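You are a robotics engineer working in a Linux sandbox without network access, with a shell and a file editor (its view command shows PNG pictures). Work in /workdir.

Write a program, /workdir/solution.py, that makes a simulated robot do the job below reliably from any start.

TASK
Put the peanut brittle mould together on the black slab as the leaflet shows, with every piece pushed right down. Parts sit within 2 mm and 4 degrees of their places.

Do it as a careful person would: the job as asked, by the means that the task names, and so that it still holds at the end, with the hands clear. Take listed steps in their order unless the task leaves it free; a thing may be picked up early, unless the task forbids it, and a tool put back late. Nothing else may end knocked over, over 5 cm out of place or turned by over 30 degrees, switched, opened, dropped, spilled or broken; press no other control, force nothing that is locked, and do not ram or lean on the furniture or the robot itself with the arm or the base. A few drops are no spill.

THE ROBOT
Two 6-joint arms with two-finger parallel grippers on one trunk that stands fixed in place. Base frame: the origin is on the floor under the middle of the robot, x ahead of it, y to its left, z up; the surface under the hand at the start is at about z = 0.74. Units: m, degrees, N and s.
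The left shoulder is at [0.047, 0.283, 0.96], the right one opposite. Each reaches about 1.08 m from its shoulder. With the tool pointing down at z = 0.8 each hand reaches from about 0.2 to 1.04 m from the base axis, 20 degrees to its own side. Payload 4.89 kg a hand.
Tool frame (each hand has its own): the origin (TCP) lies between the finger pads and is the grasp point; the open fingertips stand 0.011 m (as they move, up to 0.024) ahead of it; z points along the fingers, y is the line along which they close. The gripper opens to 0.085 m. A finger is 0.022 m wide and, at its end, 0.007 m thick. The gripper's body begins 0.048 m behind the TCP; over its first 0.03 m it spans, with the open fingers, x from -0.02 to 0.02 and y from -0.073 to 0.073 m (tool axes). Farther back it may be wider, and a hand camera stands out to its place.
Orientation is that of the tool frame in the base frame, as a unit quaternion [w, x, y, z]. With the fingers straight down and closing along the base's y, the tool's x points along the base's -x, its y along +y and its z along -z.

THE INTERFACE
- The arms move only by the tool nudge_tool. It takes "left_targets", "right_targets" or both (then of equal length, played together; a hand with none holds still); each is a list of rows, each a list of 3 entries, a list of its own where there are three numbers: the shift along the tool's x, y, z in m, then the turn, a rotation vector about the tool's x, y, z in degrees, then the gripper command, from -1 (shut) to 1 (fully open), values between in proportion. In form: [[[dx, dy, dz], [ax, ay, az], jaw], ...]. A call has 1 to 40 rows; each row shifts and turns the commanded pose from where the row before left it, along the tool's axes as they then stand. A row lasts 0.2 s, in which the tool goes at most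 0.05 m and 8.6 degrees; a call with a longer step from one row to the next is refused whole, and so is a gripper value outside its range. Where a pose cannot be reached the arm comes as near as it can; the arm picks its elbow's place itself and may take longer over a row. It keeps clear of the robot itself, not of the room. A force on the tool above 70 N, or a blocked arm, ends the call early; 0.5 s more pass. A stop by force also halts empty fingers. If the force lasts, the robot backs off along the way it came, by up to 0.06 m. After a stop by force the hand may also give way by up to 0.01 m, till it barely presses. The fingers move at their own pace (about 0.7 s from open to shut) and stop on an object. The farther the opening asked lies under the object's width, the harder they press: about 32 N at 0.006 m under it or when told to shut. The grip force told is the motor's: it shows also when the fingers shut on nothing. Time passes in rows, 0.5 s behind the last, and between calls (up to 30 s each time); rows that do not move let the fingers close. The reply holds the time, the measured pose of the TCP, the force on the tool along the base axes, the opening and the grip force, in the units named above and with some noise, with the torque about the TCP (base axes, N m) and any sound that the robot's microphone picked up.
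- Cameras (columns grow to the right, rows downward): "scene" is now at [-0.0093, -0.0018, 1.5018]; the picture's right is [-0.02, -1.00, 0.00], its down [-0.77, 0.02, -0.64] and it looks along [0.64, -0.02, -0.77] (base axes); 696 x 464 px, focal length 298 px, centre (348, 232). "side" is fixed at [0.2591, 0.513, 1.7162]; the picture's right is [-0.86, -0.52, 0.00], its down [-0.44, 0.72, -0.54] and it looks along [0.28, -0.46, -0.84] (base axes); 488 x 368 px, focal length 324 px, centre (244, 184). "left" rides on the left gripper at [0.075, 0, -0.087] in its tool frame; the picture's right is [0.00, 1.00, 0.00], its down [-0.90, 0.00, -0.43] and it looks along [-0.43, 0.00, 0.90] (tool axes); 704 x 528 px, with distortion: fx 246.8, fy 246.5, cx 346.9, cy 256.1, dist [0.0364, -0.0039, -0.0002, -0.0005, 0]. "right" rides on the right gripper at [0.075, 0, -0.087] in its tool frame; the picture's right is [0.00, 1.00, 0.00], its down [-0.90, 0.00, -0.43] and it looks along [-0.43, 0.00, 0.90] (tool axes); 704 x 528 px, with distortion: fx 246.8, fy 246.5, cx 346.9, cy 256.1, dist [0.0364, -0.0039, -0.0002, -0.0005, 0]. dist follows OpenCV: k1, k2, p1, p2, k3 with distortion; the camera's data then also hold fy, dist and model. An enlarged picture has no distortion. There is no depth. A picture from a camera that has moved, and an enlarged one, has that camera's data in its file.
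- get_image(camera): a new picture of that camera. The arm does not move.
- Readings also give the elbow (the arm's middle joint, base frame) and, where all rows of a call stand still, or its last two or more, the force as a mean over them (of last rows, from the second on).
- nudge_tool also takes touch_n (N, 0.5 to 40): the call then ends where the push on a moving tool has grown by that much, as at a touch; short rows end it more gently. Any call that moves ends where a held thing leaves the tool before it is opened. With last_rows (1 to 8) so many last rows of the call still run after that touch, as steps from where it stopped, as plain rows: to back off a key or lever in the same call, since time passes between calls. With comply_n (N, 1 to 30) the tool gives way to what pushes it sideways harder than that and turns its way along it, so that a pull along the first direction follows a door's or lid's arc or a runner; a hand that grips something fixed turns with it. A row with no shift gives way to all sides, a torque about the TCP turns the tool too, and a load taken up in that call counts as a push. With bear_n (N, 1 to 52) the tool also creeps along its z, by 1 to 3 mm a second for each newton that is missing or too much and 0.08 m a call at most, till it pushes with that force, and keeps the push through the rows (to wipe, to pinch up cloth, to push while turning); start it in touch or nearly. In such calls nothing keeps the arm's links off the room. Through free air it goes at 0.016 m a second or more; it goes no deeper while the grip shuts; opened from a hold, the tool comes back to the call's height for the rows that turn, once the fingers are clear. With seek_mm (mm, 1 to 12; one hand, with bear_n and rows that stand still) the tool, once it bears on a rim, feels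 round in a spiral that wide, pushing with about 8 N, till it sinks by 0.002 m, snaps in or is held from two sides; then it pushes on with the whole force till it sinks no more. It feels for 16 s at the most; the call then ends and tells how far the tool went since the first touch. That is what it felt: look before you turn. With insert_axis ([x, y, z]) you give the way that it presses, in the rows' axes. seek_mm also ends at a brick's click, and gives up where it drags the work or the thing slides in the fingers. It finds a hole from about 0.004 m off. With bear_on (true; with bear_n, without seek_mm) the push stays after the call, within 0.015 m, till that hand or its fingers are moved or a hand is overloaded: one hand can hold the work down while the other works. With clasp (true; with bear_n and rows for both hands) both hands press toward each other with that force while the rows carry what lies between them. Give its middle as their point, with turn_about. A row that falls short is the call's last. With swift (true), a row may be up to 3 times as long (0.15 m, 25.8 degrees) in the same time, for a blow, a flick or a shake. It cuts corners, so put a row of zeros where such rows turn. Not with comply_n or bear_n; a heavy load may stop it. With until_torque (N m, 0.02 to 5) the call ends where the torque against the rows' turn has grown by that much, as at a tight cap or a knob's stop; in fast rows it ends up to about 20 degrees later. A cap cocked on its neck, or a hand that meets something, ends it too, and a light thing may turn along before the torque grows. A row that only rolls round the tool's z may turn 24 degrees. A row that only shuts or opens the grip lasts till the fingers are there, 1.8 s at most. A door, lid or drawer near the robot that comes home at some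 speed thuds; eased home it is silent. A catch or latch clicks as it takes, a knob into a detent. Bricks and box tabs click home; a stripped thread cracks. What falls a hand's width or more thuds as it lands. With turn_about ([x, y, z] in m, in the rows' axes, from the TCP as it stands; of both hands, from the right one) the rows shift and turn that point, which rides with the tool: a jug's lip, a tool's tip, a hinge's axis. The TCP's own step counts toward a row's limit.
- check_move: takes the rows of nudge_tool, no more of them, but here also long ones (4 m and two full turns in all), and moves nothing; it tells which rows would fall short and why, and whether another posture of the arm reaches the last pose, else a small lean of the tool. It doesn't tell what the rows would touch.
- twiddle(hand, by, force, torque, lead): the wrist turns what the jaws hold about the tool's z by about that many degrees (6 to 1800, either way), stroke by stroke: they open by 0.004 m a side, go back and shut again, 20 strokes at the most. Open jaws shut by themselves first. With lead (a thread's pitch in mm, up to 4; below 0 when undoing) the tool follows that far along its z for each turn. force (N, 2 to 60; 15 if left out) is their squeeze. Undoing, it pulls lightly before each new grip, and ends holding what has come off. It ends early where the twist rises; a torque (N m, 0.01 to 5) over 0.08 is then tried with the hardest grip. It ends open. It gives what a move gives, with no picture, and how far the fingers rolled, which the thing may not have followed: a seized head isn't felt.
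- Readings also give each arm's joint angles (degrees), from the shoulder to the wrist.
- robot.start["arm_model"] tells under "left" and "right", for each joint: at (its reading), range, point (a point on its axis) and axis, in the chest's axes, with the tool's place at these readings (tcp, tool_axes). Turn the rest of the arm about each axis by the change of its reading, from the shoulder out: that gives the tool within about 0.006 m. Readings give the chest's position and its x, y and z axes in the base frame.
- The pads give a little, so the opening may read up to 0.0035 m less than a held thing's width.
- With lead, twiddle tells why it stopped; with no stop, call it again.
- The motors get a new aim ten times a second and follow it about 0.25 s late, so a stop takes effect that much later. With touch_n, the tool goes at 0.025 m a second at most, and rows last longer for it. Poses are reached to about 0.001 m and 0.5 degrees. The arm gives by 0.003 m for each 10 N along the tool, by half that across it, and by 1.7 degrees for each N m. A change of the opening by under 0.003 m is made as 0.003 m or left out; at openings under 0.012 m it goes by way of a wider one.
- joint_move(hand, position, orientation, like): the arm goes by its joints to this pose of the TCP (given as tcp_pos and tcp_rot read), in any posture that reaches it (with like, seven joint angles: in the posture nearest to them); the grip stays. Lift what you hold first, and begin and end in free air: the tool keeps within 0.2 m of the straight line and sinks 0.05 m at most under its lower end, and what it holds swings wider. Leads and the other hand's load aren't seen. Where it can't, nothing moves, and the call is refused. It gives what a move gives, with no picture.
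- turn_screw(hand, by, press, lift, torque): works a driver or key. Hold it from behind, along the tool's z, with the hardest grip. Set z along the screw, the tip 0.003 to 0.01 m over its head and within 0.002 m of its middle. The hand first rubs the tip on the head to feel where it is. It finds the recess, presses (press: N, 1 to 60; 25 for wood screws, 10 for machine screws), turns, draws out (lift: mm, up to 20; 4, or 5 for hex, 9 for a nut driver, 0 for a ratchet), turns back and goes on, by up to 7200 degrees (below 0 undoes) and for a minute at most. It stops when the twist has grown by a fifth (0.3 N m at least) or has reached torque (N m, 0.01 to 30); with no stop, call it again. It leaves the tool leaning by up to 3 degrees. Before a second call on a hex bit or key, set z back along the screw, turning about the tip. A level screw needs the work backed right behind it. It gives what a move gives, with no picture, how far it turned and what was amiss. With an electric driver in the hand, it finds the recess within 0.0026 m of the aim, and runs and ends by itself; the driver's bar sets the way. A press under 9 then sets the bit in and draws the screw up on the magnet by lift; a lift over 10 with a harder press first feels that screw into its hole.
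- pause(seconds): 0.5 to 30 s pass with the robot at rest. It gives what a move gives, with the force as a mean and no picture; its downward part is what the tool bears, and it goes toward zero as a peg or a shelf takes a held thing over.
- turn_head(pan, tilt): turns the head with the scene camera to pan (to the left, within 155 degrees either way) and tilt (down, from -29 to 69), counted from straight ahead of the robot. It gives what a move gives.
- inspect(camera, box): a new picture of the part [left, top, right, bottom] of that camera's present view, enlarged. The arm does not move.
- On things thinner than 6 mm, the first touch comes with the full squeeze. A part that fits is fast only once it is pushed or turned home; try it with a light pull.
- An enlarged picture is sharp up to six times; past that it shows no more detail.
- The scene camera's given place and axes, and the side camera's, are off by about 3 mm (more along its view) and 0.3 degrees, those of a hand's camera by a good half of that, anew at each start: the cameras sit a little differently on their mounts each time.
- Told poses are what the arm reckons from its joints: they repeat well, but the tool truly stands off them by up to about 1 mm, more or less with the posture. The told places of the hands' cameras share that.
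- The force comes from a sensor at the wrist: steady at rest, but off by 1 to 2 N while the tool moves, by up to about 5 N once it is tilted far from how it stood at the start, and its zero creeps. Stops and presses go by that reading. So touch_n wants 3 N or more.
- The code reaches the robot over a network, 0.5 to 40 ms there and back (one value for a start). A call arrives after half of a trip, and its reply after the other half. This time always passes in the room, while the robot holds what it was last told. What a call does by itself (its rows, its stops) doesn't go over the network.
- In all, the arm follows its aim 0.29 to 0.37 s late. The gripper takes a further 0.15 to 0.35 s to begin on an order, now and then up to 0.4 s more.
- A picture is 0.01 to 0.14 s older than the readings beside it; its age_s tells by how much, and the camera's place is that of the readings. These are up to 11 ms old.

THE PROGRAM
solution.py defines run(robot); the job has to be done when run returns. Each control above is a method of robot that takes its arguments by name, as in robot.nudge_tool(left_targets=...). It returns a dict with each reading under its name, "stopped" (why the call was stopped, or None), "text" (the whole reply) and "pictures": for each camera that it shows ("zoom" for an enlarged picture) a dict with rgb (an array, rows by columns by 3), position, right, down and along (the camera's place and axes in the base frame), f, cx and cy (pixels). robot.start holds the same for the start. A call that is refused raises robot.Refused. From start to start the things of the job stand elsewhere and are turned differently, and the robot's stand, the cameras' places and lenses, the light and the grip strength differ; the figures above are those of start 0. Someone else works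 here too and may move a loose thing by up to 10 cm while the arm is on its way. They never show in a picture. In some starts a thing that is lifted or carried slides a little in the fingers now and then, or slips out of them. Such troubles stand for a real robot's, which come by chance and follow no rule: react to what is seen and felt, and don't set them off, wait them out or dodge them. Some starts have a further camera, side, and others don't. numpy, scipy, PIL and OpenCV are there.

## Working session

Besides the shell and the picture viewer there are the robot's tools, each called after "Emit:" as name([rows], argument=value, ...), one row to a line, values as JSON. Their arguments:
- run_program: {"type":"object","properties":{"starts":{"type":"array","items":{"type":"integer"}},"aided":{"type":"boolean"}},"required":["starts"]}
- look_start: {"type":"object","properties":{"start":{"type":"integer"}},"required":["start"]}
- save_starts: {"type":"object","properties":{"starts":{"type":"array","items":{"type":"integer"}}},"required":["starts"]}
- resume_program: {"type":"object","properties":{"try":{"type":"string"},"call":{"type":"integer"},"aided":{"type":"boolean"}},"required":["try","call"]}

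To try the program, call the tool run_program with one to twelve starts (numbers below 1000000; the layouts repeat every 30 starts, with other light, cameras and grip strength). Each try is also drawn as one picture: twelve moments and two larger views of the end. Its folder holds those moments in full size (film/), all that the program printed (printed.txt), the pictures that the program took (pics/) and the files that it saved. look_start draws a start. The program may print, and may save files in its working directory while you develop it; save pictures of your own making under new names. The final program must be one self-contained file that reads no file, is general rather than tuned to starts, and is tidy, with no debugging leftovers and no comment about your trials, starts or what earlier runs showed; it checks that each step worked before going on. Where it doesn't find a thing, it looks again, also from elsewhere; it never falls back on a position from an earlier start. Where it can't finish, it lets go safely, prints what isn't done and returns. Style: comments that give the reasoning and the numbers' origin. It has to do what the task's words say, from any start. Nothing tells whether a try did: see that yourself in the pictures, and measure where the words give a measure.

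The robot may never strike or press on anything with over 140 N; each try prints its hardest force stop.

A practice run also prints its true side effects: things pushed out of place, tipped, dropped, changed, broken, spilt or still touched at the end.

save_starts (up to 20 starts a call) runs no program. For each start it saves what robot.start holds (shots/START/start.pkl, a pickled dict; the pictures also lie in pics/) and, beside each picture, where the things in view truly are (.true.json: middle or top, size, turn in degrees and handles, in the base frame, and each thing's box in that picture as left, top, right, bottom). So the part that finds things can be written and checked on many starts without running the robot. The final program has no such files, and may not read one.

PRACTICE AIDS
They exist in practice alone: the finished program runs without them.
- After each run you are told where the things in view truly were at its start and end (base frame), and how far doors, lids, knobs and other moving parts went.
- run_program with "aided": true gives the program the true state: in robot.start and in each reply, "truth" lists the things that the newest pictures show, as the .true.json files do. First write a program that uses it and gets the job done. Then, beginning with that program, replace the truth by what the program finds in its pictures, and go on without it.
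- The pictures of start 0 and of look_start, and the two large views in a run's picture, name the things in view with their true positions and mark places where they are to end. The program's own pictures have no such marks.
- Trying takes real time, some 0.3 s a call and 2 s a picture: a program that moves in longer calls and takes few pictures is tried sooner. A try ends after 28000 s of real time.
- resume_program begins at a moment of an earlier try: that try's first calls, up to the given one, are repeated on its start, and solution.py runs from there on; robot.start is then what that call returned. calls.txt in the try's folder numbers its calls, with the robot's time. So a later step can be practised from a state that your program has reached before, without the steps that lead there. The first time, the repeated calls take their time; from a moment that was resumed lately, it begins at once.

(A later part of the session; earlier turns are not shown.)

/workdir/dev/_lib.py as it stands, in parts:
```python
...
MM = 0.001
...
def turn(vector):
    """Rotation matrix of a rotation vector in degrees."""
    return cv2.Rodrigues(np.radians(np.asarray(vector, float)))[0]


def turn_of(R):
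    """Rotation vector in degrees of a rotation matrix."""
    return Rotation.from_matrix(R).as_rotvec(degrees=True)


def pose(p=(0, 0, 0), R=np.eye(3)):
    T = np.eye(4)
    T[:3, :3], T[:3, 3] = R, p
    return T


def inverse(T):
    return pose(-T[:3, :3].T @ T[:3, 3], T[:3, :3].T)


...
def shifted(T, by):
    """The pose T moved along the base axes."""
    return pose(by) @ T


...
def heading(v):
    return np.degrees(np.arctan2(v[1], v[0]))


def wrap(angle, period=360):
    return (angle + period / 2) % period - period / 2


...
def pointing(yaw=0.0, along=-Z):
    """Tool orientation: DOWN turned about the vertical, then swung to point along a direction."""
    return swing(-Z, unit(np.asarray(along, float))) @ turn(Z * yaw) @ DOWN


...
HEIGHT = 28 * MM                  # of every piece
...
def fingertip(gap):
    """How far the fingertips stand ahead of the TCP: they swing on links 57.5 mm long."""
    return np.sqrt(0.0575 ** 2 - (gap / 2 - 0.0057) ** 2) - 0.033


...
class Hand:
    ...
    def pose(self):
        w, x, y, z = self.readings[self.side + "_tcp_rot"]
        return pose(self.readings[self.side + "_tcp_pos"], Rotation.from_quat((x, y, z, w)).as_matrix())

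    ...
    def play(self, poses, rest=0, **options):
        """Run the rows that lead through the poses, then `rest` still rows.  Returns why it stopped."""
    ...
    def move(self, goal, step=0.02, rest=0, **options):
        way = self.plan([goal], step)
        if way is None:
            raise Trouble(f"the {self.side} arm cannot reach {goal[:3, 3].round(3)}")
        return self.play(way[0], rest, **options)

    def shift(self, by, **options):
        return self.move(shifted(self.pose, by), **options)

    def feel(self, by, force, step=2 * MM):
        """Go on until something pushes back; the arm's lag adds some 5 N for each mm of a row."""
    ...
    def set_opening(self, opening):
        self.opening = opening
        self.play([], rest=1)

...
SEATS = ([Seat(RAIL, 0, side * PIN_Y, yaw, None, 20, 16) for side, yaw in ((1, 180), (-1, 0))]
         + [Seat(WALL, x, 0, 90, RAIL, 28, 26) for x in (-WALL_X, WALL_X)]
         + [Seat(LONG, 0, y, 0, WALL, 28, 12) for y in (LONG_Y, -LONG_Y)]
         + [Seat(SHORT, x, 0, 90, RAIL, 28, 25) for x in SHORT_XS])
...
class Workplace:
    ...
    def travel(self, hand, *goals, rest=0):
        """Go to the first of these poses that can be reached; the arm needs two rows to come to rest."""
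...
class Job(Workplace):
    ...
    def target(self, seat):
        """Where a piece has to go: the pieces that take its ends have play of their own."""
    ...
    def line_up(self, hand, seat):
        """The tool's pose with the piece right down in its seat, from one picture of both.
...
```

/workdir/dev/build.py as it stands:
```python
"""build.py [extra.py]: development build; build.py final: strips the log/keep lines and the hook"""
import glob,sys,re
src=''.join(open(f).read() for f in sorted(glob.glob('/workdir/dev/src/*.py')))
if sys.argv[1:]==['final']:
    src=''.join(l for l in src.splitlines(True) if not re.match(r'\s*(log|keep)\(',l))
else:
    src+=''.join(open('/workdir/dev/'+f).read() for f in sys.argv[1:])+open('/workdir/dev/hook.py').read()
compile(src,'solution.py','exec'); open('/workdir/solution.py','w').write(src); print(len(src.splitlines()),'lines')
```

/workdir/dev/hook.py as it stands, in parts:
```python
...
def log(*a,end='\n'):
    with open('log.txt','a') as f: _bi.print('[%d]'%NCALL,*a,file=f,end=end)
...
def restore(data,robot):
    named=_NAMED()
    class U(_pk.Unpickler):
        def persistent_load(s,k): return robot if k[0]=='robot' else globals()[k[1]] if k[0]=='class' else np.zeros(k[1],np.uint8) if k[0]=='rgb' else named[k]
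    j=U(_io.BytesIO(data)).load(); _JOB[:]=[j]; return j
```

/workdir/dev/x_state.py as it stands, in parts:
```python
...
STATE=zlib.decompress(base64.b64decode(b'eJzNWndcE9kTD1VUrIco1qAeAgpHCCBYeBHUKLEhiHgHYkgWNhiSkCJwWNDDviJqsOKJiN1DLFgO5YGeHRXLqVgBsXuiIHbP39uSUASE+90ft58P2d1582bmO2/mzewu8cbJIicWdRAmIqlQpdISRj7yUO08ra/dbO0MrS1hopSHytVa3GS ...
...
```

```bash
cd /workdir; sed 's/groo //g; s/\[0.758, /[/g' runs/027_start0/log.txt
```

```text
[1] start [0.531, 0.042, 0.773] t4 [0.787] | [0.677, 0.048, 0.772] t0 [0.786] | end  [0.6, 0.153, 0.772] t0 [0.787] |
[4] touch gap 0.0449 tilt 0 [0.1 0.8 1.2] [0.531, 0.042, 0.773] t4 [0.787] | [0.677, 0.048, 0.772] t0 [0.786] | end  [0.6, 0.153, 0.773] t1 [0.787] |
[6] [0.1 0.8 0.8] F out -0.7 side 0.8 z 6.3  T -0.19 lean -0.1 gap 0.0449 [0.531, 0.042, 0.772] t3 [0.787] | [0.677, 0.048, 0.772] t0 [0.786] | end  [0.6, 0.153, 0.773] t1 [0.788] |
[8] [-0.   0.8  0.7] F out 0.1 side 2.3 z 12.6  T -0.21 lean 0.0 gap 0.0451 [0.531, 0.042, 0.772] t3 [0.787] | [0.677, 0.048, 0.772] t0 [0.786] | end  [0.6, 0.153, 0.773] t1 [0.788] |
[10] [-0.   0.7  0.4] F out -1.9 side 1.0 z 20.5  T -0.36 lean -0.2 gap 0.0461 [0.531, 0.042, 0.772] t3 [0.787] | [0.677, 0.048, 0.772] t0 [0.786] | end  [0.6, 0.153, 0.773] t1 [0.788] |
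[12] [-0.4  0.6  0.2] F out -3.0 side 2.8 z 28.2  T -0.37 lean -0.1 gap 0.0468 [0.531, 0.042, 0.773] t3 [0.787] | [0.677, 0.048, 0.772] t0 [0.786] | end  [0.6, 0.153, 0.773] t1 [0.788] |
[14] [-0.2  0.7  0. ] F out -3.8 side 4.5 z 36.5  T -0.46 lean -0.2 gap 0.048 [0.531, 0.042, 0.773] t3 [0.787] | [0.677, 0.048, 0.772] t0 [0.786] | end  [0.6, 0.153, 0.773] t1 [0.787] |
[16] [-0.1  0.7 -0.2] F out -4.5 side 2.7 z 42.0  T -0.55 lean -0.2 gap 0.0485 [0.531, 0.042, 0.773] t3 [0.787] | [0.677, 0.048, 0.772] t0 [0.786] | end  [0.6, 0.153, 0.773] t1 [0.787] |
[18] released [0.531, 0.042, 0.773] t3 [0.787] | [0.677, 0.048, 0.772] t0 [0.786] | end  [0.6, 0.153, 0.773] t1 [0.788] |
[21] touch gap 0.0449 tilt 2 [0.4 0.6 0.6] [0.531, 0.042, 0.772] t3 [0.787] | [0.677, 0.048, 0.772] t0 [0.786] | end  [0.6, 0.153, 0.773] t1 [0.788] |
[23] [-0.   0.3  0.3] F out -1.5 side 0.3 z 5.3  T -0.22 lean 1.7 gap 0.0456 [0.531, 0.042, 0.772] t1 [0.786] | [0.677, 0.048, 0.772] t0 [0.786] | end  [0.6, 0.153, 0.775] t3 [0.792] |
[25] [0.7 0.4 0.1] F out -3.3 side 1.7 z 12.2  T -0.38 lean 1.5 gap 0.0463 [0.531, 0.042, 0.772] t2 [0.786] | [0.677, 0.048, 0.772] t0 [0.786] | end  [0.6, 0.153, 0.775] t2 [0.792] |
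[27] [0.7 0.3 0.1] F out -3.0 side 0.4 z 19.9  T -0.48 lean 1.5 gap 0.0463 [0.531, 0.042, 0.772] t1 [0.786] | [0.677, 0.048, 0.772] t0 [0.786] | end  [0.6, 0.153, 0.775] t3 [0.792] |
[29] [ 0.5  0.3 -0.2] F out -2.5 side 1.7 z 27.6  T -0.50 lean 1.6 gap 0.0473 [0.531, 0.042, 0.772] t1 [0.786] | [0.677, 0.048, 0.772] t0 [0.786] | end  [0.6, 0.153, 0.775] t3 [0.792] |
[31] [ 0.2  0.4 -0.8] F out -5.6 side 3.0 z 35.8  T -0.78 lean 1.4 gap 0.0487 [0.531, 0.042, 0.772] t2 [0.787] | [0.677, 0.048, 0.772] t0 [0.786] | end  [0.6, 0.153, 0.774] t2 [0.791] |
[33] [-0.3  0.4 -1.5] F out -5.5 side 4.1 z 41.6  T -0.75 lean 1.6 gap 0.0504 [0.531, 0.042, 0.772] t2 [0.787] | [0.677, 0.048, 0.772] t0 [0.786] | end  [0.6, 0.153, 0.774] t2 [0.79] |
[35] released [0.531, 0.042, 0.773] t3 [0.787] | [0.677, 0.048, 0.772] t0 [0.786] | end  [0.6, 0.153, 0.773] t1 [0.787] |
[38] touch gap 0.0451 tilt 4 [-0.3  0.7  0.8] [0.531, 0.042, 0.772] t3 [0.787] | [0.677, 0.048, 0.772] t0 [0.786] | end  [0.6, 0.153, 0.773] t1 [0.789] |
[40] [-1.   0.7 -0.3] F out -2.4 side 0.9 z 5.1  T -0.21 lean 3.7 gap 0.0456 [0.53, 0.042, 0.772] t0 [0.786] | [0.677, 0.048, 0.772] t0 [0.786] | end  [0.599, 0.153, 0.776] t4 [0.795] |
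[42] [-1.1  0.7 -0.5] F out -1.9 side 2.5 z 12.5  T -0.38 lean 3.6 gap 0.0461 [0.53, 0.042, 0.772] t0 [0.786] | [0.677, 0.048, 0.772] t0 [0.786] | end  [0.599, 0.153, 0.776] t4 [0.795] |
[44] [-1.7  0.5 -0.9] F out -4.6 side 1.1 z 18.3  T -0.49 lean 3.4 gap 0.0468 [0.53, 0.042, 0.772] t0 [0.786] | [0.677, 0.048, 0.772] t0 [0.786] | end  [0.599, 0.153, 0.776] t4 [0.795] |
[46] [-2.2  0.4 -1.3] F out -5.9 side 3.2 z 27.9  T -0.46 lean 3.6 gap 0.048 [0.53, 0.042, 0.772] t0 [0.786] | [0.677, 0.048, 0.772] t0 [0.786] | end  [0.599, 0.153, 0.776] t4 [0.795] |
[48] [-3.3  0.7 -1.9] F out -7.0 side 2.5 z 35.3  T -0.67 lean 3.7 gap 0.0497 [0.53, 0.042, 0.772] t1 [0.786] | [0.677, 0.048, 0.772] t0 [0.786] | end  [0.599, 0.153, 0.776] t3 [0.793] |
[50] [-0.   0.9 -5.9] F out -3.8 side 1.6 z 35.0  T 0.61 lean 5.8 gap 0.0509 [0.531, 0.042, 0.773] t4 [0.787] | [0.677, 0.048, 0.772] t0 [0.786] | end  [0.6, 0.153, 0.772] t0 [0.786] |
[52] released [0.531, 0.042, 0.773] t4 [0.787] | [0.677, 0.048, 0.772] t0 [0.786] | end  [0.6, 0.153, 0.772] t0 [0.787] |
[55] touch gap 0.0852 tilt 3 [-1.  0.  1.] [0.531, 0.042, 0.773] t3 [0.787] | [0.677, 0.048, 0.772] t0 [0.786] | end  [0.6, 0.153, 0.773] t0 [0.787] |
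[57] [-1.8  0.   0.3] F out -2.3 side 0.9 z 5.0  T -0.21 lean 2.9 gap 0.0852 [0.531, 0.042, 0.772] t1 [0.786] | [0.677, 0.048, 0.772] t0 [0.786] | end  [0.6, 0.153, 0.775] t2 [0.791] |
[59] [-1.6  0.1 -0.4] F out -3.6 side 2.3 z 11.1  T -0.41 lean 2.4 gap 0.0857 [0.53, 0.042, 0.772] t1 [0.786] | [0.677, 0.048, 0.772] t0 [0.786] | end  [0.599, 0.153, 0.775] t3 [0.793] |
[61] [-2.6 -0.1 -1. ] F out -3.6 side 1.2 z 19.1  T -0.68 lean 2.2 gap 0.0859 [0.531, 0.042, 0.772] t1 [0.786] | [0.677, 0.048, 0.772] t0 [0.786] | end  [0.6, 0.153, 0.775] t2 [0.792] |
[63] [-4.3  0.1 -2. ] F out -7.2 side 1.8 z 25.5  T -1.00 lean 1.6 gap 0.0864 [0.531, 0.042, 0.772] t2 [0.787] | [0.677, 0.048, 0.772] t0 [0.786] | end  [0.6, 0.153, 0.774] t1 [0.789] |
[65] [-4.7  0.  -2.4] F out -9.1 side 3.4 z 34.5  T -1.19 lean 1.5 gap 0.0869 [0.531, 0.042, 0.772] t3 [0.787] | [0.677, 0.048, 0.772] t0 [0.786] | end  [0.6, 0.153, 0.773] t1 [0.788] |
[67] [-4.8  0.  -2.5] F out -7.3 side 1.8 z 41.8  T -1.32 lean 1.5 gap 0.0869 [0.531, 0.042, 0.772] t3 [0.787] | [0.677, 0.048, 0.772] t0 [0.786] | end  [0.6, 0.153, 0.773] t1 [0.788] |
[69] released [0.531, 0.042, 0.773] t3 [0.787] | [0.677, 0.048, 0.772] t0 [0.786] | end  [0.6, 0.153, 0.773] t0 [0.787] |
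[72] touch gap 0.0852 tilt 5 [0.6 1.  0.8] [0.531, 0.042, 0.772] t3 [0.787] | [0.677, 0.048, 0.772] t0 [0.786] | end  [0.6, 0.153, 0.773] t0 [0.787] |
[74] [-0.2  1.1 -0.4] F out -2.1 side 0.5 z 4.7  T -0.26 lean 4.6 gap 0.0852 [0.53, 0.042, 0.772] t1 [0.786] | [0.677, 0.048, 0.772] t0 [0.786] | end  [0.599, 0.153, 0.775] t3 [0.793] |
[76] [-0.8  1.2 -0.9] F out -2.9 side -1.0 z 10.5  T -0.52 lean 4.3 gap 0.0857 [0.53, 0.042, 0.772] t0 [0.786] | [0.677, 0.048, 0.772] t0 [0.786] | end  [0.599, 0.153, 0.776] t4 [0.795] |
[78] [-1.7  1.  -1.8] F out -6.8 side 0.2 z 18.5  T -0.84 lean 3.6 gap 0.0859 [0.53, 0.042, 0.772] t0 [0.786] | [0.677, 0.048, 0.772] t0 [0.786] | end  [0.599, 0.153, 0.776] t4 [0.795] |
[80] [-4.   1.  -3.3] F out -9.3 side 1.8 z 25.1  T -0.99 lean 3.5 gap 0.0869 [0.531, 0.042, 0.772] t1 [0.786] | [0.677, 0.048, 0.772] t0 [0.786] | end  [0.599, 0.153, 0.775] t3 [0.793] |
[82] [-3.9  1.  -3.5] F out -9.6 side 3.4 z 34.1  T -1.22 lean 3.3 gap 0.0869 [0.531, 0.042, 0.772] t1 [0.786] | [0.677, 0.048, 0.772] t0 [0.786] | end  [0.6, 0.153, 0.775] t2 [0.792] |
[84] [-4.4  1.  -3.5] F out -6.8 side 4.6 z 41.7  T -1.25 lean 3.4 gap 0.0869 [0.531, 0.042, 0.772] t1 [0.786] | [0.677, 0.048, 0.772] t0 [0.786] | end  [0.6, 0.153, 0.775] t3 [0.792] |
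[86] released [0.531, 0.042, 0.773] t4 [0.787] | [0.677, 0.048, 0.772] t0 [0.786] | end  [0.6, 0.153, 0.772] t0 [0.786] |
[86] real 173 cpu 1 sim 336.1
```

```bash
cd /workdir; cat > dev/x_probe.py <<'E'

def run(robot):
    job=restore(STATE,robot); job.readings.update(robot.start); h=job.right; seat=SEATS[2]
    def truth(tag):
        r=robot.get_image(camera='scene')
        T=[t for t in r['truth'] if t['name'] in('grooved rail','end wall') and abs(t['centre'][1]-0.05)<0.2]
        log(tag,*['%s %s t%s %s |'%(t['name'][:4],t['centre'],t['tilt'],t['foot_top_z']) for t in T]); return T
    piece=h.held; down=job.line_up(h,seat)
    rel=lambda:((inverse(down)@h.pose)[:3,3]/MM).round(1)
    for _ in range(2): h.move(shifted(down,Z*0.030),step=4*MM,rest=1)
    h.feel(-0.006*Z,9,MM); truth('in %s'%rel())
    H=h.pose[2,3]-down[2,3]+5*MM
    h.play([shifted(h.pose,-Z*H)],rest=1); truth('pushed %s %s'%(rel(),h.force))
    h.held=None; job.seated[seat]=piece; piece.T=job.target(seat); h.set_opening(0.024); T=truth('released'); h.shift(0.04*Z)
E
python3 dev/build.py x_state.py x_probe.py
```

```text
1700 lines
```

Emit:
resume_program(try="016_start0", call=98, aided=true)

```text
start 0: the program ran to its end; ended at 210 s after 11 calls; force stops 0; side effects: none; picture: runs/028_start0/film.png
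truly, at the start (base frame, m): stone slab middle [0.603, 0.045, 0.759], turned -88.0 degrees; grooved rail middle [0.663, 0.458, 0.76], turned -18.0 degrees; grooved rail middle [0.651, 0.349, 0.764], turned 179.0 degrees; long divider middle [0.649, 0.301, 0.764], turned -1.0 degrees; long divider middle [0.648, 0.257, 0.764], turned -1.0 degrees; end wall middle [0.637, -0.372, 0.764], turned -8.0 degrees; end wall middle [0.588, -0.479, 0.759], turned 44.0 degrees; short divider middle [0.664, -0.177, 0.764], turned -8.0 degrees; short divider middle [0.659, -0.216, 0.764], turned -8.0 degrees; short divider middle [0.653, -0.255, 0.764], turned -8.0 degrees; short divider middle [0.648, -0.293, 0.764], turned -8.0 degrees; short divider middle [0.642, -0.332, 0.764], turned -8.0 degrees; divider board middle [0.647, -0.296, 0.75], turned -98.0 degrees; rail board middle [0.65, 0.331, 0.75], turned -91.0 degrees; leaflet middle [0.918, 0.047, 0.873], turned -89.0 degrees
truly, at the end (base frame, m): stone slab middle [0.603, 0.045, 0.759], turned -88.0 degrees; grooved rail middle [0.531, 0.042, 0.772], turned 92.0 degrees; grooved rail middle [0.677, 0.048, 0.772], turned -88.0 degrees; long divider middle [0.649, 0.301, 0.764], turned -1.0 degrees; long divider middle [0.648, 0.257, 0.764], turned -1.0 degrees; end wall middle [0.599, 0.153, 0.772], turned 2.0 degrees; end wall middle [0.588, -0.479, 0.759], turned 44.0 degrees; short divider middle [0.664, -0.177, 0.764], turned -8.0 degrees; short divider middle [0.659, -0.216, 0.764], turned -8.0 degrees; short divider middle [0.653, -0.254, 0.764], turned -8.0 degrees; short divider middle [0.648, -0.293, 0.764], turned -8.0 degrees; short divider middle [0.642, -0.332, 0.764], turned -8.0 degrees; rail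 board middle [0.65, 0.331, 0.75], turned -91.0 degrees; leaflet middle [0.918, 0.047, 0.873], turned -89.0 degrees
```

```bash
cd /workdir; sed 's/groo //g; s/\[0.758, /[/g' runs/028_start0/log.txt
```

```text
[2]    line up: arm [-0.76 -0.63 -0.06] [-0.04  0.06  0.07] met 0.69
[2]       in hand [-0.05 -0.12  0.5 ] [0.   0.11 0.02] [0.79 0.56]
[6] in [  0.   -0.1 -24.6] [0.531, 0.042, 0.772] t0 [0.786] | [0.676, 0.048, 0.772] t0 [0.786] | end  [0.599, 0.153, 0.797] t0 [0.782, 0.811] |
[8] pushed [0.  0.  1.8] [-1.8 -1.7 10.6] [0.531, 0.042, 0.772] t2 [0.787] | [0.677, 0.048, 0.772] t0 [0.786] | end  [0.599, 0.153, 0.772] t0 [0.786] |
[10] released [0.531, 0.042, 0.772] t2 [0.787] | [0.677, 0.048, 0.772] t0 [0.786] | end  [0.599, 0.153, 0.772] t0 [0.786] |
[11] real 19 cpu 0 sim 210.2
```

```bash
cd /workdir; cat > dev/x_probe.py <<'E'

def run(robot):
    job=restore(STATE,robot); job.readings.update(robot.start); h=job.right; seat=SEATS[2]
    def truth(tag):
        r=robot.get_image(camera='scene')
        T=[t for t in r['truth'] if t['name'] in('grooved rail','end wall') and abs(t['centre'][1]-0.05)<0.2]
        log(tag,*['%s %s t%s %s |'%(t['name'][:4],t['centre'],t['tilt'],t['foot_top_z']) for t in T]); return T
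    def rest(p=[]):
        h.play(p,rest=3); return np.array(h.readings.get('right_mean force',h.force)),np.array(h.readings['right_torque'])
    piece=h.held; h.held=None; job.seated[seat]=piece; piece.T=job.target(seat); T=truth('start')
    rails=[t for t in T if t['name']=='grooved rail']; worst=max(rails,key=lambda t:t['tilt'])
    place=job.slab.T@seat.T; out=place[:3,0]*np.sign((np.array(worst['centre'])-place[:3,3])@place[:3,0])
    for along,steps in ((0.047,[(10,0),(17,0),(24,0),(32,0),(40,0),(48,0)]),(0,[(12,0),(24,0),(24,-6),(24,-12),(24,-18),(24,0),(24,6),(24,12),(24,18)])):
        R=pointing(wrap(heading(out),180))
        T0=pose(place[:3,3]+out*along+Z*(HEIGHT/2+fingertip(0))+3.5*MM*np.cross(Z,out),R)
        h.opening=0; job.travel(h,shifted(T0,0.03*Z),rest=4); h.feel(-0.035*Z,3,MM); truth('touch along %s %s'%(along,((h.pose[:3,3]-T0[:3,3])/MM).round(1)))
        f=np.zeros(3); cmd=np.zeros(3)
        for want,lat in steps:
            d=np.r_[(f+lat*out)[:2]*0.2,-(want-f[2])*0.3]*MM; cmd+=d
            f,t=rest([shifted(h.pose,d)])
            T=truth('%s F out %.1f side %.1f z %.1f  T %.2f gap %s'%(((h.pose[:3,3]-T0[:3,3])/MM).round(1),-f@out,f@np.cross(Z,out),f[2],t@np.cross(Z,out),h.gap))
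            if max(t['tilt'] for t in T)<1: break
        h.play([shifted(h.pose,-cmd),shifted(h.pose,-cmd+0.02*Z)]); T=truth('released')
        if max(t['tilt'] for t in T)<1: break
E
python3 dev/build.py x_state.py x_probe.py
```

```text
1710 lines
```

Emit:
resume_program(try="016_start0", call=121, aided=true)

```text
start 0: the program ran to its end; ended at 292 s after 41 calls; force stops 0; side effects: none; picture: runs/029_start0/film.png
truly, at the start (base frame, m): stone slab middle [0.603, 0.045, 0.759], turned -88.0 degrees; grooved rail middle [0.663, 0.458, 0.76], turned -18.0 degrees; grooved rail middle [0.651, 0.349, 0.764], turned 179.0 degrees; long divider middle [0.649, 0.301, 0.764], turned -1.0 degrees; long divider middle [0.648, 0.257, 0.764], turned -1.0 degrees; end wall middle [0.637, -0.372, 0.764], turned -8.0 degrees; end wall middle [0.588, -0.479, 0.759], turned 44.0 degrees; short divider middle [0.664, -0.177, 0.764], turned -8.0 degrees; short divider middle [0.659, -0.216, 0.764], turned -8.0 degrees; short divider middle [0.653, -0.255, 0.764], turned -8.0 degrees; short divider middle [0.648, -0.293, 0.764], turned -8.0 degrees; short divider middle [0.642, -0.332, 0.764], turned -8.0 degrees; divider board middle [0.647, -0.296, 0.75], turned -98.0 degrees; rail board middle [0.65, 0.331, 0.75], turned -91.0 degrees; leaflet middle [0.918, 0.047, 0.873], turned -89.0 degrees
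truly, at the end (base frame, m): stone slab middle [0.604, 0.045, 0.759], turned -88.0 degrees; grooved rail middle [0.531, 0.042, 0.773], turned 92.0 degrees; grooved rail middle [0.677, 0.048, 0.772], turned -88.0 degrees; long divider middle [0.649, 0.301, 0.764], turned -1.0 degrees; long divider middle [0.648, 0.257, 0.764], turned -1.0 degrees; end wall middle [0.6, 0.153, 0.772], turned 2.0 degrees; short divider middle [0.664, -0.177, 0.764], turned -8.0 degrees; short divider middle [0.659, -0.216, 0.764], turned -8.0 degrees; short divider middle [0.653, -0.254, 0.764], turned -8.0 degrees; short divider middle [0.648, -0.293, 0.764], turned -8.0 degrees; short divider middle [0.642, -0.332, 0.764], turned -8.0 degrees; rail board middle [0.65, 0.331, 0.75], turned -91.0 degrees; leaflet middle [0.918, 0.047, 0.873], turned -89.0 degrees
```

```bash
cd /workdir; sed 's/groo //g; s/\[0.758, /[/g' runs/029_start0/log.txt
```

```text
[1] start [0.531, 0.042, 0.773] t4 [0.787] | [0.677, 0.048, 0.772] t0 [0.786] | end  [0.6, 0.153, 0.772] t0 [0.787] |
[4] touch along 0.047 [0.2 0.6 0.2] [0.531, 0.042, 0.773] t4 [0.787] | [0.677, 0.048, 0.772] t0 [0.786] | end  [0.6, 0.153, 0.772] t0 [0.787] |
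[6] [ 0.3  0.6 -0. ] F out -1.6 side 1.3 z 6.4  T -0.01 gap 0.0 [0.531, 0.042, 0.773] t4 [0.787] | [0.677, 0.048, 0.772] t0 [0.786] | end  [0.6, 0.153, 0.772] t0 [0.787] |
[8] [ 0.3  0.6 -0.1] F out -0.6 side 2.5 z 12.2  T 0.04 gap 0.0 [0.531, 0.042, 0.773] t4 [0.787] | [0.677, 0.048, 0.772] t0 [0.786] | end  [0.6, 0.153, 0.772] t0 [0.786] |
[10] [ 0.3  0.5 -0.2] F out -1.2 side 1.3 z 17.7  T -0.04 gap 0.0 [0.531, 0.042, 0.773] t4 [0.787] | [0.677, 0.048, 0.772] t0 [0.786] | end  [0.6, 0.153, 0.772] t0 [0.786] |
[12] [ 0.4  0.4 -0.3] F out -3.5 side 3.4 z 27.9  T -0.08 gap 0.0 [0.531, 0.042, 0.773] t4 [0.787] | [0.677, 0.048, 0.772] t0 [0.786] | end  [0.6, 0.153, 0.772] t0 [0.786] |
[14] [ 0.3  0.3 -0.3] F out -1.5 side 1.7 z 33.2  T -0.21 gap 0.0 [0.531, 0.042, 0.773] t4 [0.787] | [0.677, 0.048, 0.772] t0 [0.786] | end  [0.6, 0.153, 0.772] t0 [0.786] |
[16] [ 0.2  0.2 -0.5] F out -3.8 side 3.8 z 43.1  T -0.23 gap 0.0 [0.531, 0.042, 0.773] t4 [0.787] | [0.677, 0.048, 0.772] t0 [0.786] | end  [0.6, 0.153, 0.772] t0 [0.786] |
[18] released [0.531, 0.042, 0.773] t4 [0.787] | [0.677, 0.048, 0.772] t0 [0.786] | end  [0.6, 0.153, 0.772] t0 [0.787] |
[21] touch along 0 [0.6 0.2 0.1] [0.531, 0.042, 0.773] t4 [0.787] | [0.677, 0.048, 0.772] t0 [0.786] | end  [0.6, 0.153, 0.772] t0 [0.787] |
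[23] [ 0.7  0.2 -0.3] F out -1.2 side 0.8 z 6.2  T -0.04 gap 0.0 [0.531, 0.042, 0.773] t4 [0.787] | [0.677, 0.048, 0.772] t0 [0.786] | end  [0.6, 0.153, 0.772] t0 [0.786] |
[25] [ 0.7  0.3 -0.4] F out -3.1 side 0.2 z 15.8  T -0.12 gap 0.0 [0.531, 0.042, 0.773] t4 [0.787] | [0.677, 0.048, 0.772] t0 [0.786] | end  [0.6, 0.153, 0.772] t0 [0.786] |
[27] [ 0.7  0.3 -0.4] F out -4.8 side 1.8 z 21.7  T -0.15 gap 0.0 [0.531, 0.042, 0.773] t4 [0.787] | [0.677, 0.048, 0.772] t0 [0.786] | end  [0.6, 0.153, 0.772] t0 [0.786] |
[29] [ 0.8  0.3 -0.4] F out -7.3 side 2.1 z 22.3  T -0.21 gap 0.0 [0.531, 0.042, 0.773] t4 [0.787] | [0.677, 0.048, 0.772] t0 [0.786] | end  [0.6, 0.153, 0.772] t0 [0.786] |
[31] [ 2.6  0.8 -0.4] F out -8.9 side 0.6 z 23.9  T -0.19 gap 0.0 [0.531, 0.042, 0.773] t4 [0.787] | [0.677, 0.048, 0.772] t0 [0.786] | end  [0.6, 0.153, 0.772] t0 [0.786] |
[33] [ 2.6  0.8 -0.4] F out -4.9 side -0.4 z 23.1  T -0.11 gap 0.0 [0.531, 0.042, 0.773] t4 [0.787] | [0.677, 0.048, 0.772] t0 [0.786] | end  [0.6, 0.153, 0.772] t0 [0.786] |
[35] [ 2.5  0.7 -0.4] F out 0.2 side -1.0 z 22.2  T -0.06 gap 0.0 [0.531, 0.042, 0.773] t4 [0.787] | [0.677, 0.048, 0.772] t0 [0.786] | end  [0.6, 0.153, 0.772] t0 [0.786] |
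[37] [ 2.   0.3 -0.3] F out 7.4 side -1.9 z 22.9  T -0.01 gap 0.0 [0.531, 0.042, 0.773] t4 [0.787] | [0.677, 0.048, 0.772] t0 [0.786] | end  [0.6, 0.153, 0.772] t0 [0.786] |
[39] [ 0.6  0.2 -0.4] F out 8.3 side 0.2 z 22.9  T -0.04 gap 0.0 [0.531, 0.042, 0.773] t4 [0.787] | [0.677, 0.048, 0.772] t0 [0.786] | end  [0.6, 0.153, 0.772] t0 [0.786] |
[41] released [0.531, 0.042, 0.773] t4 [0.787] | [0.677, 0.048, 0.772] t0 [0.786] | end  [0.6, 0.153, 0.772] t0 [0.787] |
[41] real 88 cpu 1 sim 292.1
```

```bash
cd /workdir; grep -n "" runs/016_start0/log.txt | cut -c1-170 | sed -n 110,175p
```

```text
110:[249] choose left long divider  [626.  -39.9 780.8] yaw  -96.17 pitch -2.98 roll  -3.28 cost 0.9 hold [ 0.  0. 19.] [ 0.  0. -1.] 0.019
111:[251]    measure [251] long divider  [624.7 -39.5 781.4] yaw  -96.14 pitch -2.87 roll  -3.07 moved [-0.3 -1.3  0.5] [0.73 0.5  0.95]
112:[253]    measure [253] long divider  [624.4 -40.6 781.4] yaw  -96.13 pitch -2.94 roll  -3.19 moved [ 1.2 -0.2  0. ] [0.8  0.49 0.95]
113:[256]    shut 0.0031 [ 0.7  0.2 -0.1] [0.     0.0008 0.0184]
114:[259]    line up: arm [-0.95  0.1   0.45] [-0.08  0.08  0.12] met 0.55
115:[259]       in hand [-3.98 -0.3   0.08] [ 0.   -0.01 -0.06] [0.72 0.52]
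116:[261]    down to 13.6 [ 0.2 -4.2 -0.6] [ 2.24 -1.1 ] [-0.07  0.3   0.16] [-0.18, 0.04, 0.06]
117:[263]    down to 13.6 [-1.  -3.6 -0.4] [ 1.84 -1.08] [-0.15  0.06  0.16] [-0.24, -0.13, 0.06]
118:[265]    down to 13.3 [-0.2 -4.2 -0.9] [ 1.74 -1.18] [-0.23  0.31 -0.16] [-0.1, -0.1, 0.0]
119:[267]    down to 13.2 [-0.2 -1.2 -0.2] [ 1.84 -1.08] [-0.15  0.06  0.08] [0.0, -0.1, 0.06]
120:[269]    down to 12.9 [-0.3 -3.4  0.4] [ 1.14 -1.05] [0.01 0.06 0.32] [-0.14, -0.12, 0.09]
121:[271]    down to 3.1 [-2.2  0.7 20.5] [ 1.26 -0.87] [ 0.17 -0.11  0.16] [-0.07, 0.07, 0.06]
122:[276]    pushed: proud 2.44 [-2.9 -1.3 -0.1]
123:[280]    pushed: proud -0.19 [ 2.3 17.1 11.9]
124:[283] mould [0.59 0.  ] r(0.6 1.8|0.42) r(0.5 0.2|0.38) e(0.1 0.0|0.00) e(0.5 0.0|0.02) l(1.8 0.0|0.10)
125:[283] TROUBLE the mould is not as it should be
126:[288] slab slab          [ 583.3 -155.9  749. ] yaw  -95.04 pitch -0.00 roll  -0.00 [0.27 0.58]
127:[295]    gone short divider [ 650.2 -290.6  762.3] yaw  -10.93 pitch  1.75 roll   0.97 0.0
128:[295]    gone short divider [ 660.6 -216.1  764.1] yaw   -8.11 pitch  0.20 roll   1.57 0.0
129:[295]    gone short divider [ 662.9 -233.6  764.7] yaw  175.77 pitch  0.31 roll   0.36 0.0
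130:[295]    gone short divider [ 659.3 -269.4  765. ] yaw  176.90 pitch  0.47 roll   0.62 0.0
131:[295]    found short divider [ 649.6 -370.6  765.9] yaw   -5.30 pitch  0.01 roll  -3.09 5.4
132:[295] mould [0.15 0.56] r(4.5 4.9|0.24) r(4.4 10.8|0.16) e(1.2 3.1|0.49) e(1.4 4.0|0.52) l(1.8 1.5|0.00)
133:[298]    pushed: proud 0.62 [-0.8  0.1  1. ]
134:[302]    pushed: proud -0.03 [0.1 0.  1.5]
135:[306]    pushed: proud 0.54 [0.7 0.1 1.6]
136:[310]    pushed: proud -0.51 [-0.7  0.2  1.9]
137:[318]    found long divider  [ 654.  -143.8  775.6] yaw  -97.27 pitch -8.31 roll -90.16 6.2
138:[318]    found long divider  [651.2 305.8 763. ] yaw   -1.29 pitch -0.23 roll  22.73 3.9
139:[318]    found rail          [ 682.7 -165.5  772.1] yaw   84.75 pitch  0.06 roll  -0.96 3.5
140:[324] choose right rail          [ 682.7 -165.5  772.1] yaw   84.75 pitch  0.06 roll  -0.96 cost 2.5 hold [-46.   0.  23.] [ 0.  0. -1.] 0.036
141:[327]    measure [327] rail          [ 681.1 -165.7  772.3] yaw   84.73 pitch -0.67 roll  -1.10 moved [-0.3  1.6  0.3] [0.6  0.53 0.95]
142:[329]    measure [329] rail          [ 680.9 -165.6  772.2] yaw   84.75 pitch -0.65 roll  -1.15 moved [-0.   0.2 -0.2] [0.62 0.48 0.9 ]
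143:[332]    shut 0.0199 [-0.7  0.3  0.1] [-0.0461 -0.0003  0.023 ]
144:[335]    line up: arm [-1.53  0.39 -0.27] [ 0.02  0.06 -0.05] met 0.43
145:[335]       in hand [ 0.29 -0.44 -1.22] [ 0.   -0.01 -0.22] [0.71 0.54]
146:[337]    down to 28.5 [0.  0.5 0.7] [-0.15 -0.63] [0.14 0.07 0.13] [-0.05, -0.05, 0.03]
147:[339]    down to 28.4 [0.4 0.  0.6] [-0.16 -0.73] [0.23 0.14 0.3 ] [0.01, -0.01, 0.02]
148:[341]    down to 28.1 [-0.1  0.1  1.4] [-0.16  0.37] [0.31 0.22 0.3 ] [0.04, -0.06, -0.02]
149:[343]    down to 27.9 [0.5 0.7 1.3] [ 1.27 -0.46] [0.23 0.14 0.13] [-0.02, -0.01, 0.0]
150:[345]    down to 27.2 [ 0.1  0.4 -0.1] [-1.02 -0.25] [0.15 0.23 0.3 ] [0.05, -0.02, -0.03]
151:[347]    down to 11.5 [0.4 0.5 1. ] [-0.08 -0.96] [0.23 0.14 0.13] [0.06, -0.02, 0.02]
152:[351]       STOP t 715.7 stopped in row 2 (right hand): the held thing left the tool; the commanded pose is now the measured one
153:[351] TROUBLE the right arm did not get there: stopped in row 2 (right hand): the held thing left the tool; the commanded pose is now the measured one
154:[379] board divider board [ 655.2 -310.2  745. ] yaw  -95.20 pitch  0.00 roll   0.00 [0.37 0.26]
155:[379]    gone long divider  [ 655.2 -146.8  774.2] yaw  -94.96 pitch -7.58 roll -90.02 0.0
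156:[379]    found rail          [ 653.1 -217.6  800.1] yaw  -98.05 pitch -0.64 roll -179.36 11.1
157:[379] choose right rail          [ 653.1 -217.6  800.1] yaw  -98.05 pitch -0.64 roll -179.36 cost 1.5 hold [  0.   0. -19.] [0. 0. 1.] 0.036
158:[381]    measure [381] rail          [ 653.3 -217.7  800. ] yaw  -98.15 pitch -0.56 roll -179.34 moved [ 0.2 -0.2  0.2] [0.69 0.49 0.95]
159:[383]    measure [383] rail          [ 652.9 -217.2  799.9] yaw  -98.17 pitch -0.48 roll -179.32 moved [-0.5  0.4  0. ] [0.7  0.47 0.95]
160:[386]    shut 0.0199 [ 0.  -0.2  0.5] [-0.0008  0.0004  0.0193]
161:[389]    line up: arm [0.08 1.26 0.15] [ 0.05 -0.    0.01] met 0.25
162:[389]       in hand [ 0.99  0.65 -0.61] [-0.    0.11  0.09] [0.75 0.56]
163:[389] TROUBLE the rail or its seat does not show as it should
164:[393]    set down [ 0.  -0.  -2.1]
165:[397] slab slab          [ 610.1 -158.3  749. ] yaw  -95.26 pitch  0.00 roll  -0.00 [0.88 0.73]
166:[403] mould [0.92 0.64] e(0.4 1.5|0.76) e(1.1 -0.0|0.23) r(1.5 0.8|0.14)
167:[406]    line up: arm [-1.23  0.85 -1.75] [-0.01  0.01  0.04] met 0.62
168:[406]       in hand [ 0.04 -0.12  2.56] [-0.    0.04  0.11] [0.75 0.53]
169:[408]    down to 20.8 [-0.3 -0.2  1. ] [-0.44 -0.81] [ 0.02  0.36 -0.29] [0.05, -0.06, 0.04]
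170:[410]    down to 20.4 [ 0.  -0.4  1. ] [-0.44 -0.81] [ 0.01  0.04 -0.45] [0.05, -0.06, 0.01]
171:[412]    down to 19.3 [-0.1  0.   1.4] [-0.31 -0.52] [ 0.16 -0.13 -0.45] [-0.02, -0.01, 0.03]
172:[414]    down to 18.4 [0.2 3.1 0.6] [ 0.04 -1.06] [-0.08 -0.04 -0.45] [0.13, -0.08, 0.01]
173:[416]    down to 9.8 [-1.2  0.8 -1.1] [-1.36 -0.84] [-0.07  0.12 -0.36] [0.0, 0.0, -0.01]
174:[418]    down to 7.1 [3.  3.1 1. ] [-1.06 -1.98] [ 0.47 -0.47 -0.77] [0.08, -0.08, 0.04]
175:[423]    pushed: proud 17.98 [-0.6  5.9  1.6]
```

```bash
cd /workdir; cat > dev/x_probe.py <<'E'

def run(robot):
    job=restore(STATE,robot); job.readings.update(robot.start); h=job.right; seat=SEATS[2]
    def truth(tag):
        r=robot.get_image(camera='scene')
        T=[t for t in r['truth'] if t['name'] in('grooved rail','end wall') and abs(t['centre'][1]-0.05)<0.2]
        log(tag,*['%s t%s %s |'%(t['centre'],t['tilt'],t['foot_top_z']) for t in T[2:]]); return T
    def rest(p=[]):
        h.play(p,rest=3); R=h.pose[:3,:3]; return R.T@np.array(h.readings.get('right_mean force',h.force)),R.T@np.array(h.readings['right_torque'])
    piece=h.held; down=job.line_up(h,seat)
    rel=lambda:'%s %s'%(((inverse(down)@h.pose)[:3,3]/MM).round(1),turn_of((inverse(down)@h.pose)[:3,:3]).round(2))
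    for dy,yaw in ((0,0),(1,0),(-1,0),(2,0),(-2,0),(0,1),(0,-1),(0.8,0.7),(-0.8,0.7),(0.8,-0.7),(1.5,1.2)):
        goal=down@pose((0,dy*MM,0),turn(Z*yaw))
        for _ in range(2): h.move(shifted(goal,Z*0.032),step=4*MM,rest=1)
        f0,t0=rest(); log('----',dy,yaw,rel(),f0.round(1),t0.round(2))
        for z in (27,26):
            f,t=rest([shifted(h.pose,Z*(goal[2,3]+z*MM-h.pose[2,3]))]); truth('   %s %s %s'%(rel(),(f-f0).round(1),(t-t0).round(2)))
        h.shift(6*MM*Z)
E
python3 dev/build.py x_state.py x_probe.py
```

```text
1704 lines
```

Emit:
resume_program(try="016_start0", call=98, aided=true)

```text
start 0: the program ran to its end; ended at 276 s after 90 calls; force stops 0; side effects: mould end a is still touched; picture: runs/030_start0/film.png
truly, at the start (base frame, m): stone slab middle [0.603, 0.045, 0.759], turned -88.0 degrees; grooved rail middle [0.663, 0.458, 0.76], turned -18.0 degrees; grooved rail middle [0.651, 0.349, 0.764], turned 179.0 degrees; long divider middle [0.649, 0.301, 0.764], turned -1.0 degrees; long divider middle [0.648, 0.257, 0.764], turned -1.0 degrees; end wall middle [0.637, -0.372, 0.764], turned -8.0 degrees; end wall middle [0.588, -0.479, 0.759], turned 44.0 degrees; short divider middle [0.664, -0.177, 0.764], turned -8.0 degrees; short divider middle [0.659, -0.216, 0.764], turned -8.0 degrees; short divider middle [0.653, -0.255, 0.764], turned -8.0 degrees; short divider middle [0.648, -0.293, 0.764], turned -8.0 degrees; short divider middle [0.642, -0.332, 0.764], turned -8.0 degrees; divider board middle [0.647, -0.296, 0.75], turned -98.0 degrees; rail board middle [0.65, 0.331, 0.75], turned -91.0 degrees; leaflet middle [0.918, 0.047, 0.873], turned -89.0 degrees
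truly, at the end (base frame, m): stone slab middle [0.603, 0.045, 0.759], turned -88.0 degrees; grooved rail middle [0.531, 0.042, 0.772], turned 92.0 degrees; grooved rail middle [0.676, 0.048, 0.772], turned -88.0 degrees; long divider middle [0.649, 0.301, 0.764], turned -1.0 degrees; long divider middle [0.648, 0.257, 0.764], turned -1.0 degrees; end wall middle [0.599, 0.154, 0.804], turned 1.0 degrees; end wall middle [0.588, -0.479, 0.759], turned 44.0 degrees; short divider middle [0.664, -0.177, 0.764], turned -8.0 degrees; short divider middle [0.659, -0.216, 0.764], turned -8.0 degrees; short divider middle [0.653, -0.254, 0.764], turned -8.0 degrees; short divider middle [0.648, -0.293, 0.764], turned -8.0 degrees; short divider middle [0.642, -0.332, 0.764], turned -8.0 degrees; rail board middle [0.65, 0.331, 0.75], turned -91.0 degrees; leaflet middle [0.918, 0.047, 0.873], turned -89.0 degrees
```

```bash
cd /workdir; cat runs/030_start0/log.txt
```

```text
[2]    line up: arm [-0.76 -0.63 -0.06] [-0.04  0.06  0.07] met 0.69
[2]       in hand [-0.05 -0.12  0.5 ] [0.   0.11 0.02] [0.79 0.56]
[5] ---- 0 0 [  0.1   0.  -32. ] [ 0.3   0.05 -0.01] [-0.2  0.1  0.5] [ 0.01  0.02 -0.  ]
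[7]    [  0.1   0.  -26.6] [ 0.3   0.05 -0.01] [-0.1 -0.1 -0.3] [-0.04 -0.02  0.  ] [0.599, 0.153, 0.799] t1 [0.784, 0.813] |
[9]    [  0.1   0.  -26.6] [ 0.3   0.05 -0.01] [-0.1 -0.1 -0.3] [-0.03  0.02  0.01] [0.599, 0.153, 0.799] t1 [0.784, 0.813] |
[13] ---- 1 0 [ -0.    0.9 -32.1] [-0.27 -0.08 -0.01] [-0.6 -0.   0.5] [-0.    0.05  0.02]
[15]    [ -0.    0.9 -27. ] [-0.27 -0.08 -0.01] [ 0.5  0.2 -0.1] [-0.02 -0.05 -0.02] [0.6, 0.154, 0.799] t0 [0.785, 0.814] |
[17]    [ -0.1   0.8 -26. ] [-0.27 -0.08  0.1 ] [ 0.4 -0.4 -0.8] [ 0.02 -0.1   0.02] [0.6, 0.154, 0.798] t0 [0.784, 0.813] |
[21] ---- -1 0 [  0.1  -1.2 -32.2] [ 0.3   0.05 -0.01] [-0.6 -0.   0.5] [-0.05  0.07  0.01]
[23]    [ -0.   -1.1 -26.4] [ 0.3   0.05 -0.01] [ 0.4  0.1 -0.2] [ 0.03 -0.06 -0.03] [0.6, 0.152, 0.798] t1 [0.784, 0.813] |
[25]    [ -0.   -1.1 -26.4] [ 0.3   0.05 -0.01] [ 0.4  0.  -0.2] [ 0.06 -0.07 -0.03] [0.6, 0.152, 0.798] t1 [0.784, 0.813] |
[29] ---- 2 0 [  0.3   1.9 -31.7] [-0.27 -0.08 -0.01] [ 0.1 -0.2  0.6] [-0.08  0.02  0.  ]
[31]    [  0.7   1.9 -27.5] [-0.27 -0.08  0.1 ] [-0.2  0.  -0.9] [0.15 0.01 0.03] [0.599, 0.155, 0.8] t0 [0.785, 0.814] |
[33]    [  0.4   1.5 -27.1] [-0.15 -0.19  0.1 ] [-0.3 -0.5 -2.4] [ 0.15 -0.03  0.05] [0.599, 0.154, 0.799] t0 [0.785, 0.813] |
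[37] ---- -2 0 [  0.1  -2.1 -31.6] [-0.27 -0.08 -0.01] [-0.1  0.7 -0.1] [0.08 0.   0.01]
[39]    [  0.1  -2.  -27.8] [-0.27 -0.08 -0.01] [-0.1 -0.7  0.3] [-0.09 -0.01 -0.01] [0.599, 0.151, 0.8] t0 [0.785, 0.814] |
[41]    [  0.1  -1.6 -26.4] [-0.38 -0.2  -0.13] [-0.4  0.9 -1.3] [-0.13 -0.14 -0.09] [0.6, 0.151, 0.798] t0 [0.784, 0.813] |
[45] ---- 0 1 [ -0.3   0.4 -32. ] [0.3  0.05 1.02] [0.  0.  0.2] [-0.01 -0.06  0.  ]
[47]    [ -0.3   0.5 -27.3] [0.3  0.05 1.02] [-0.2 -0.  -0.1] [-0.    0.09 -0.  ] [0.6, 0.153, 0.799] t0 [0.785, 0.814] |
[49]    [ -0.2   0.6 -26.2] [0.3  0.05 1.02] [ 0.1 -0.2 -0.7] [ 0.02  0.03 -0.02] [0.6, 0.153, 0.798] t1 [0.784, 0.813] |
[53] ---- 0 -1 [ -0.6  -0.7 -31.7] [ 0.29  0.51 -0.59] [0.1 0.1 0. ] [ 0.   -0.04  0.01]
[55]    [ -0.4  -0.9 -27.6] [ 0.29  0.51 -0.59] [-0.   0.2 -0.3] [ 0.02 -0.01 -0.01] [0.6, 0.152, 0.8] t1 [0.785, 0.815] |
[57]    [ -0.3  -0.6 -26. ] [ 0.29  0.39 -0.7 ] [ 0.9  0.2 -1.1] [-0.02 -0.03 -0.02] [0.6, 0.152, 0.798] t1 [0.783, 0.813] |
[61] ---- 0.8 0.7 [ -0.3   1.  -32.6] [0.3  0.05 0.9 ] [-0.2 -0.   0.6] [-0.03  0.04 -0.  ]
[63]    [ -0.3   0.9 -26.9] [0.3  0.05 0.9 ] [ 0.6  0.3 -0.6] [ 0.05 -0.1  -0.01] [0.6, 0.154, 0.799] t0 [0.785, 0.813] |
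[65]    [ -0.4   0.7 -26.3] [0.41 0.16 0.79] [ 0.6 -0.2 -1.8] [ 0.12 -0.01 -0.06] [0.6, 0.153, 0.798] t1 [0.784, 0.813] |
[69] ---- -0.8 0.7 [ -0.2  -1.4 -31.5] [-0.27 -0.08  0.33] [-0.   0.4  0.2] [ 0.03 -0.04 -0.  ]
[71]    [ -0.4  -1.  -27.1] [-0.27 -0.08  0.33] [ 0.1 -0.2 -0.3] [-0.06 -0.01 -0.01] [0.6, 0.152, 0.799] t0 [0.785, 0.814] |
[73]    [ -0.3  -1.3 -26.5] [-0.27 -0.08  0.33] [-0.2  0.1 -0.9] [-0.06  0.04 -0.03] [0.6, 0.152, 0.798] t0 [0.784, 0.813] |
[77] ---- 0.8 -0.7 [ -0.5   0.9 -32.7] [ 0.3  -0.07 -0.59] [0.2 0.3 0.3] [ 0.01 -0.06  0.01]
[79]    [ -0.4   0.8 -27. ] [ 0.3  -0.07 -0.59] [-0.3 -0.3 -0.3] [ 0.01  0.04 -0.01] [0.6, 0.154, 0.799] t0 [0.785, 0.813] |
[81]    [ -0.6   0.7 -26.2] [ 0.31 -0.18 -0.47] [-0.5 -1.1 -1.3] [ 0.01 -0.03  0.05] [0.6, 0.153, 0.798] t0 [0.784, 0.812] |
[85] ---- 1.5 1.2 [  0.6   1.7 -31.4] [-0.15 -0.08  1.25] [-0.3  0.3  0.2] [0.02 0.   0.01]
[87]    [  0.9   1.6 -27.3] [0.41 0.16 1.25] [ 0.2 -0.5 -0.8] [-0.02  0.02 -0.02] [0.599, 0.154, 0.799] t1 [0.785, 0.814] |
[89]    [  0.8   1.6 -27.1] [0.3  0.39 1.25] [-0.2 -0.4 -2.6] [-0.02  0.13 -0.  ] [0.599, 0.154, 0.799] t1 [0.784, 0.814] |
[90] real 123 cpu 1 sim 276.3
```

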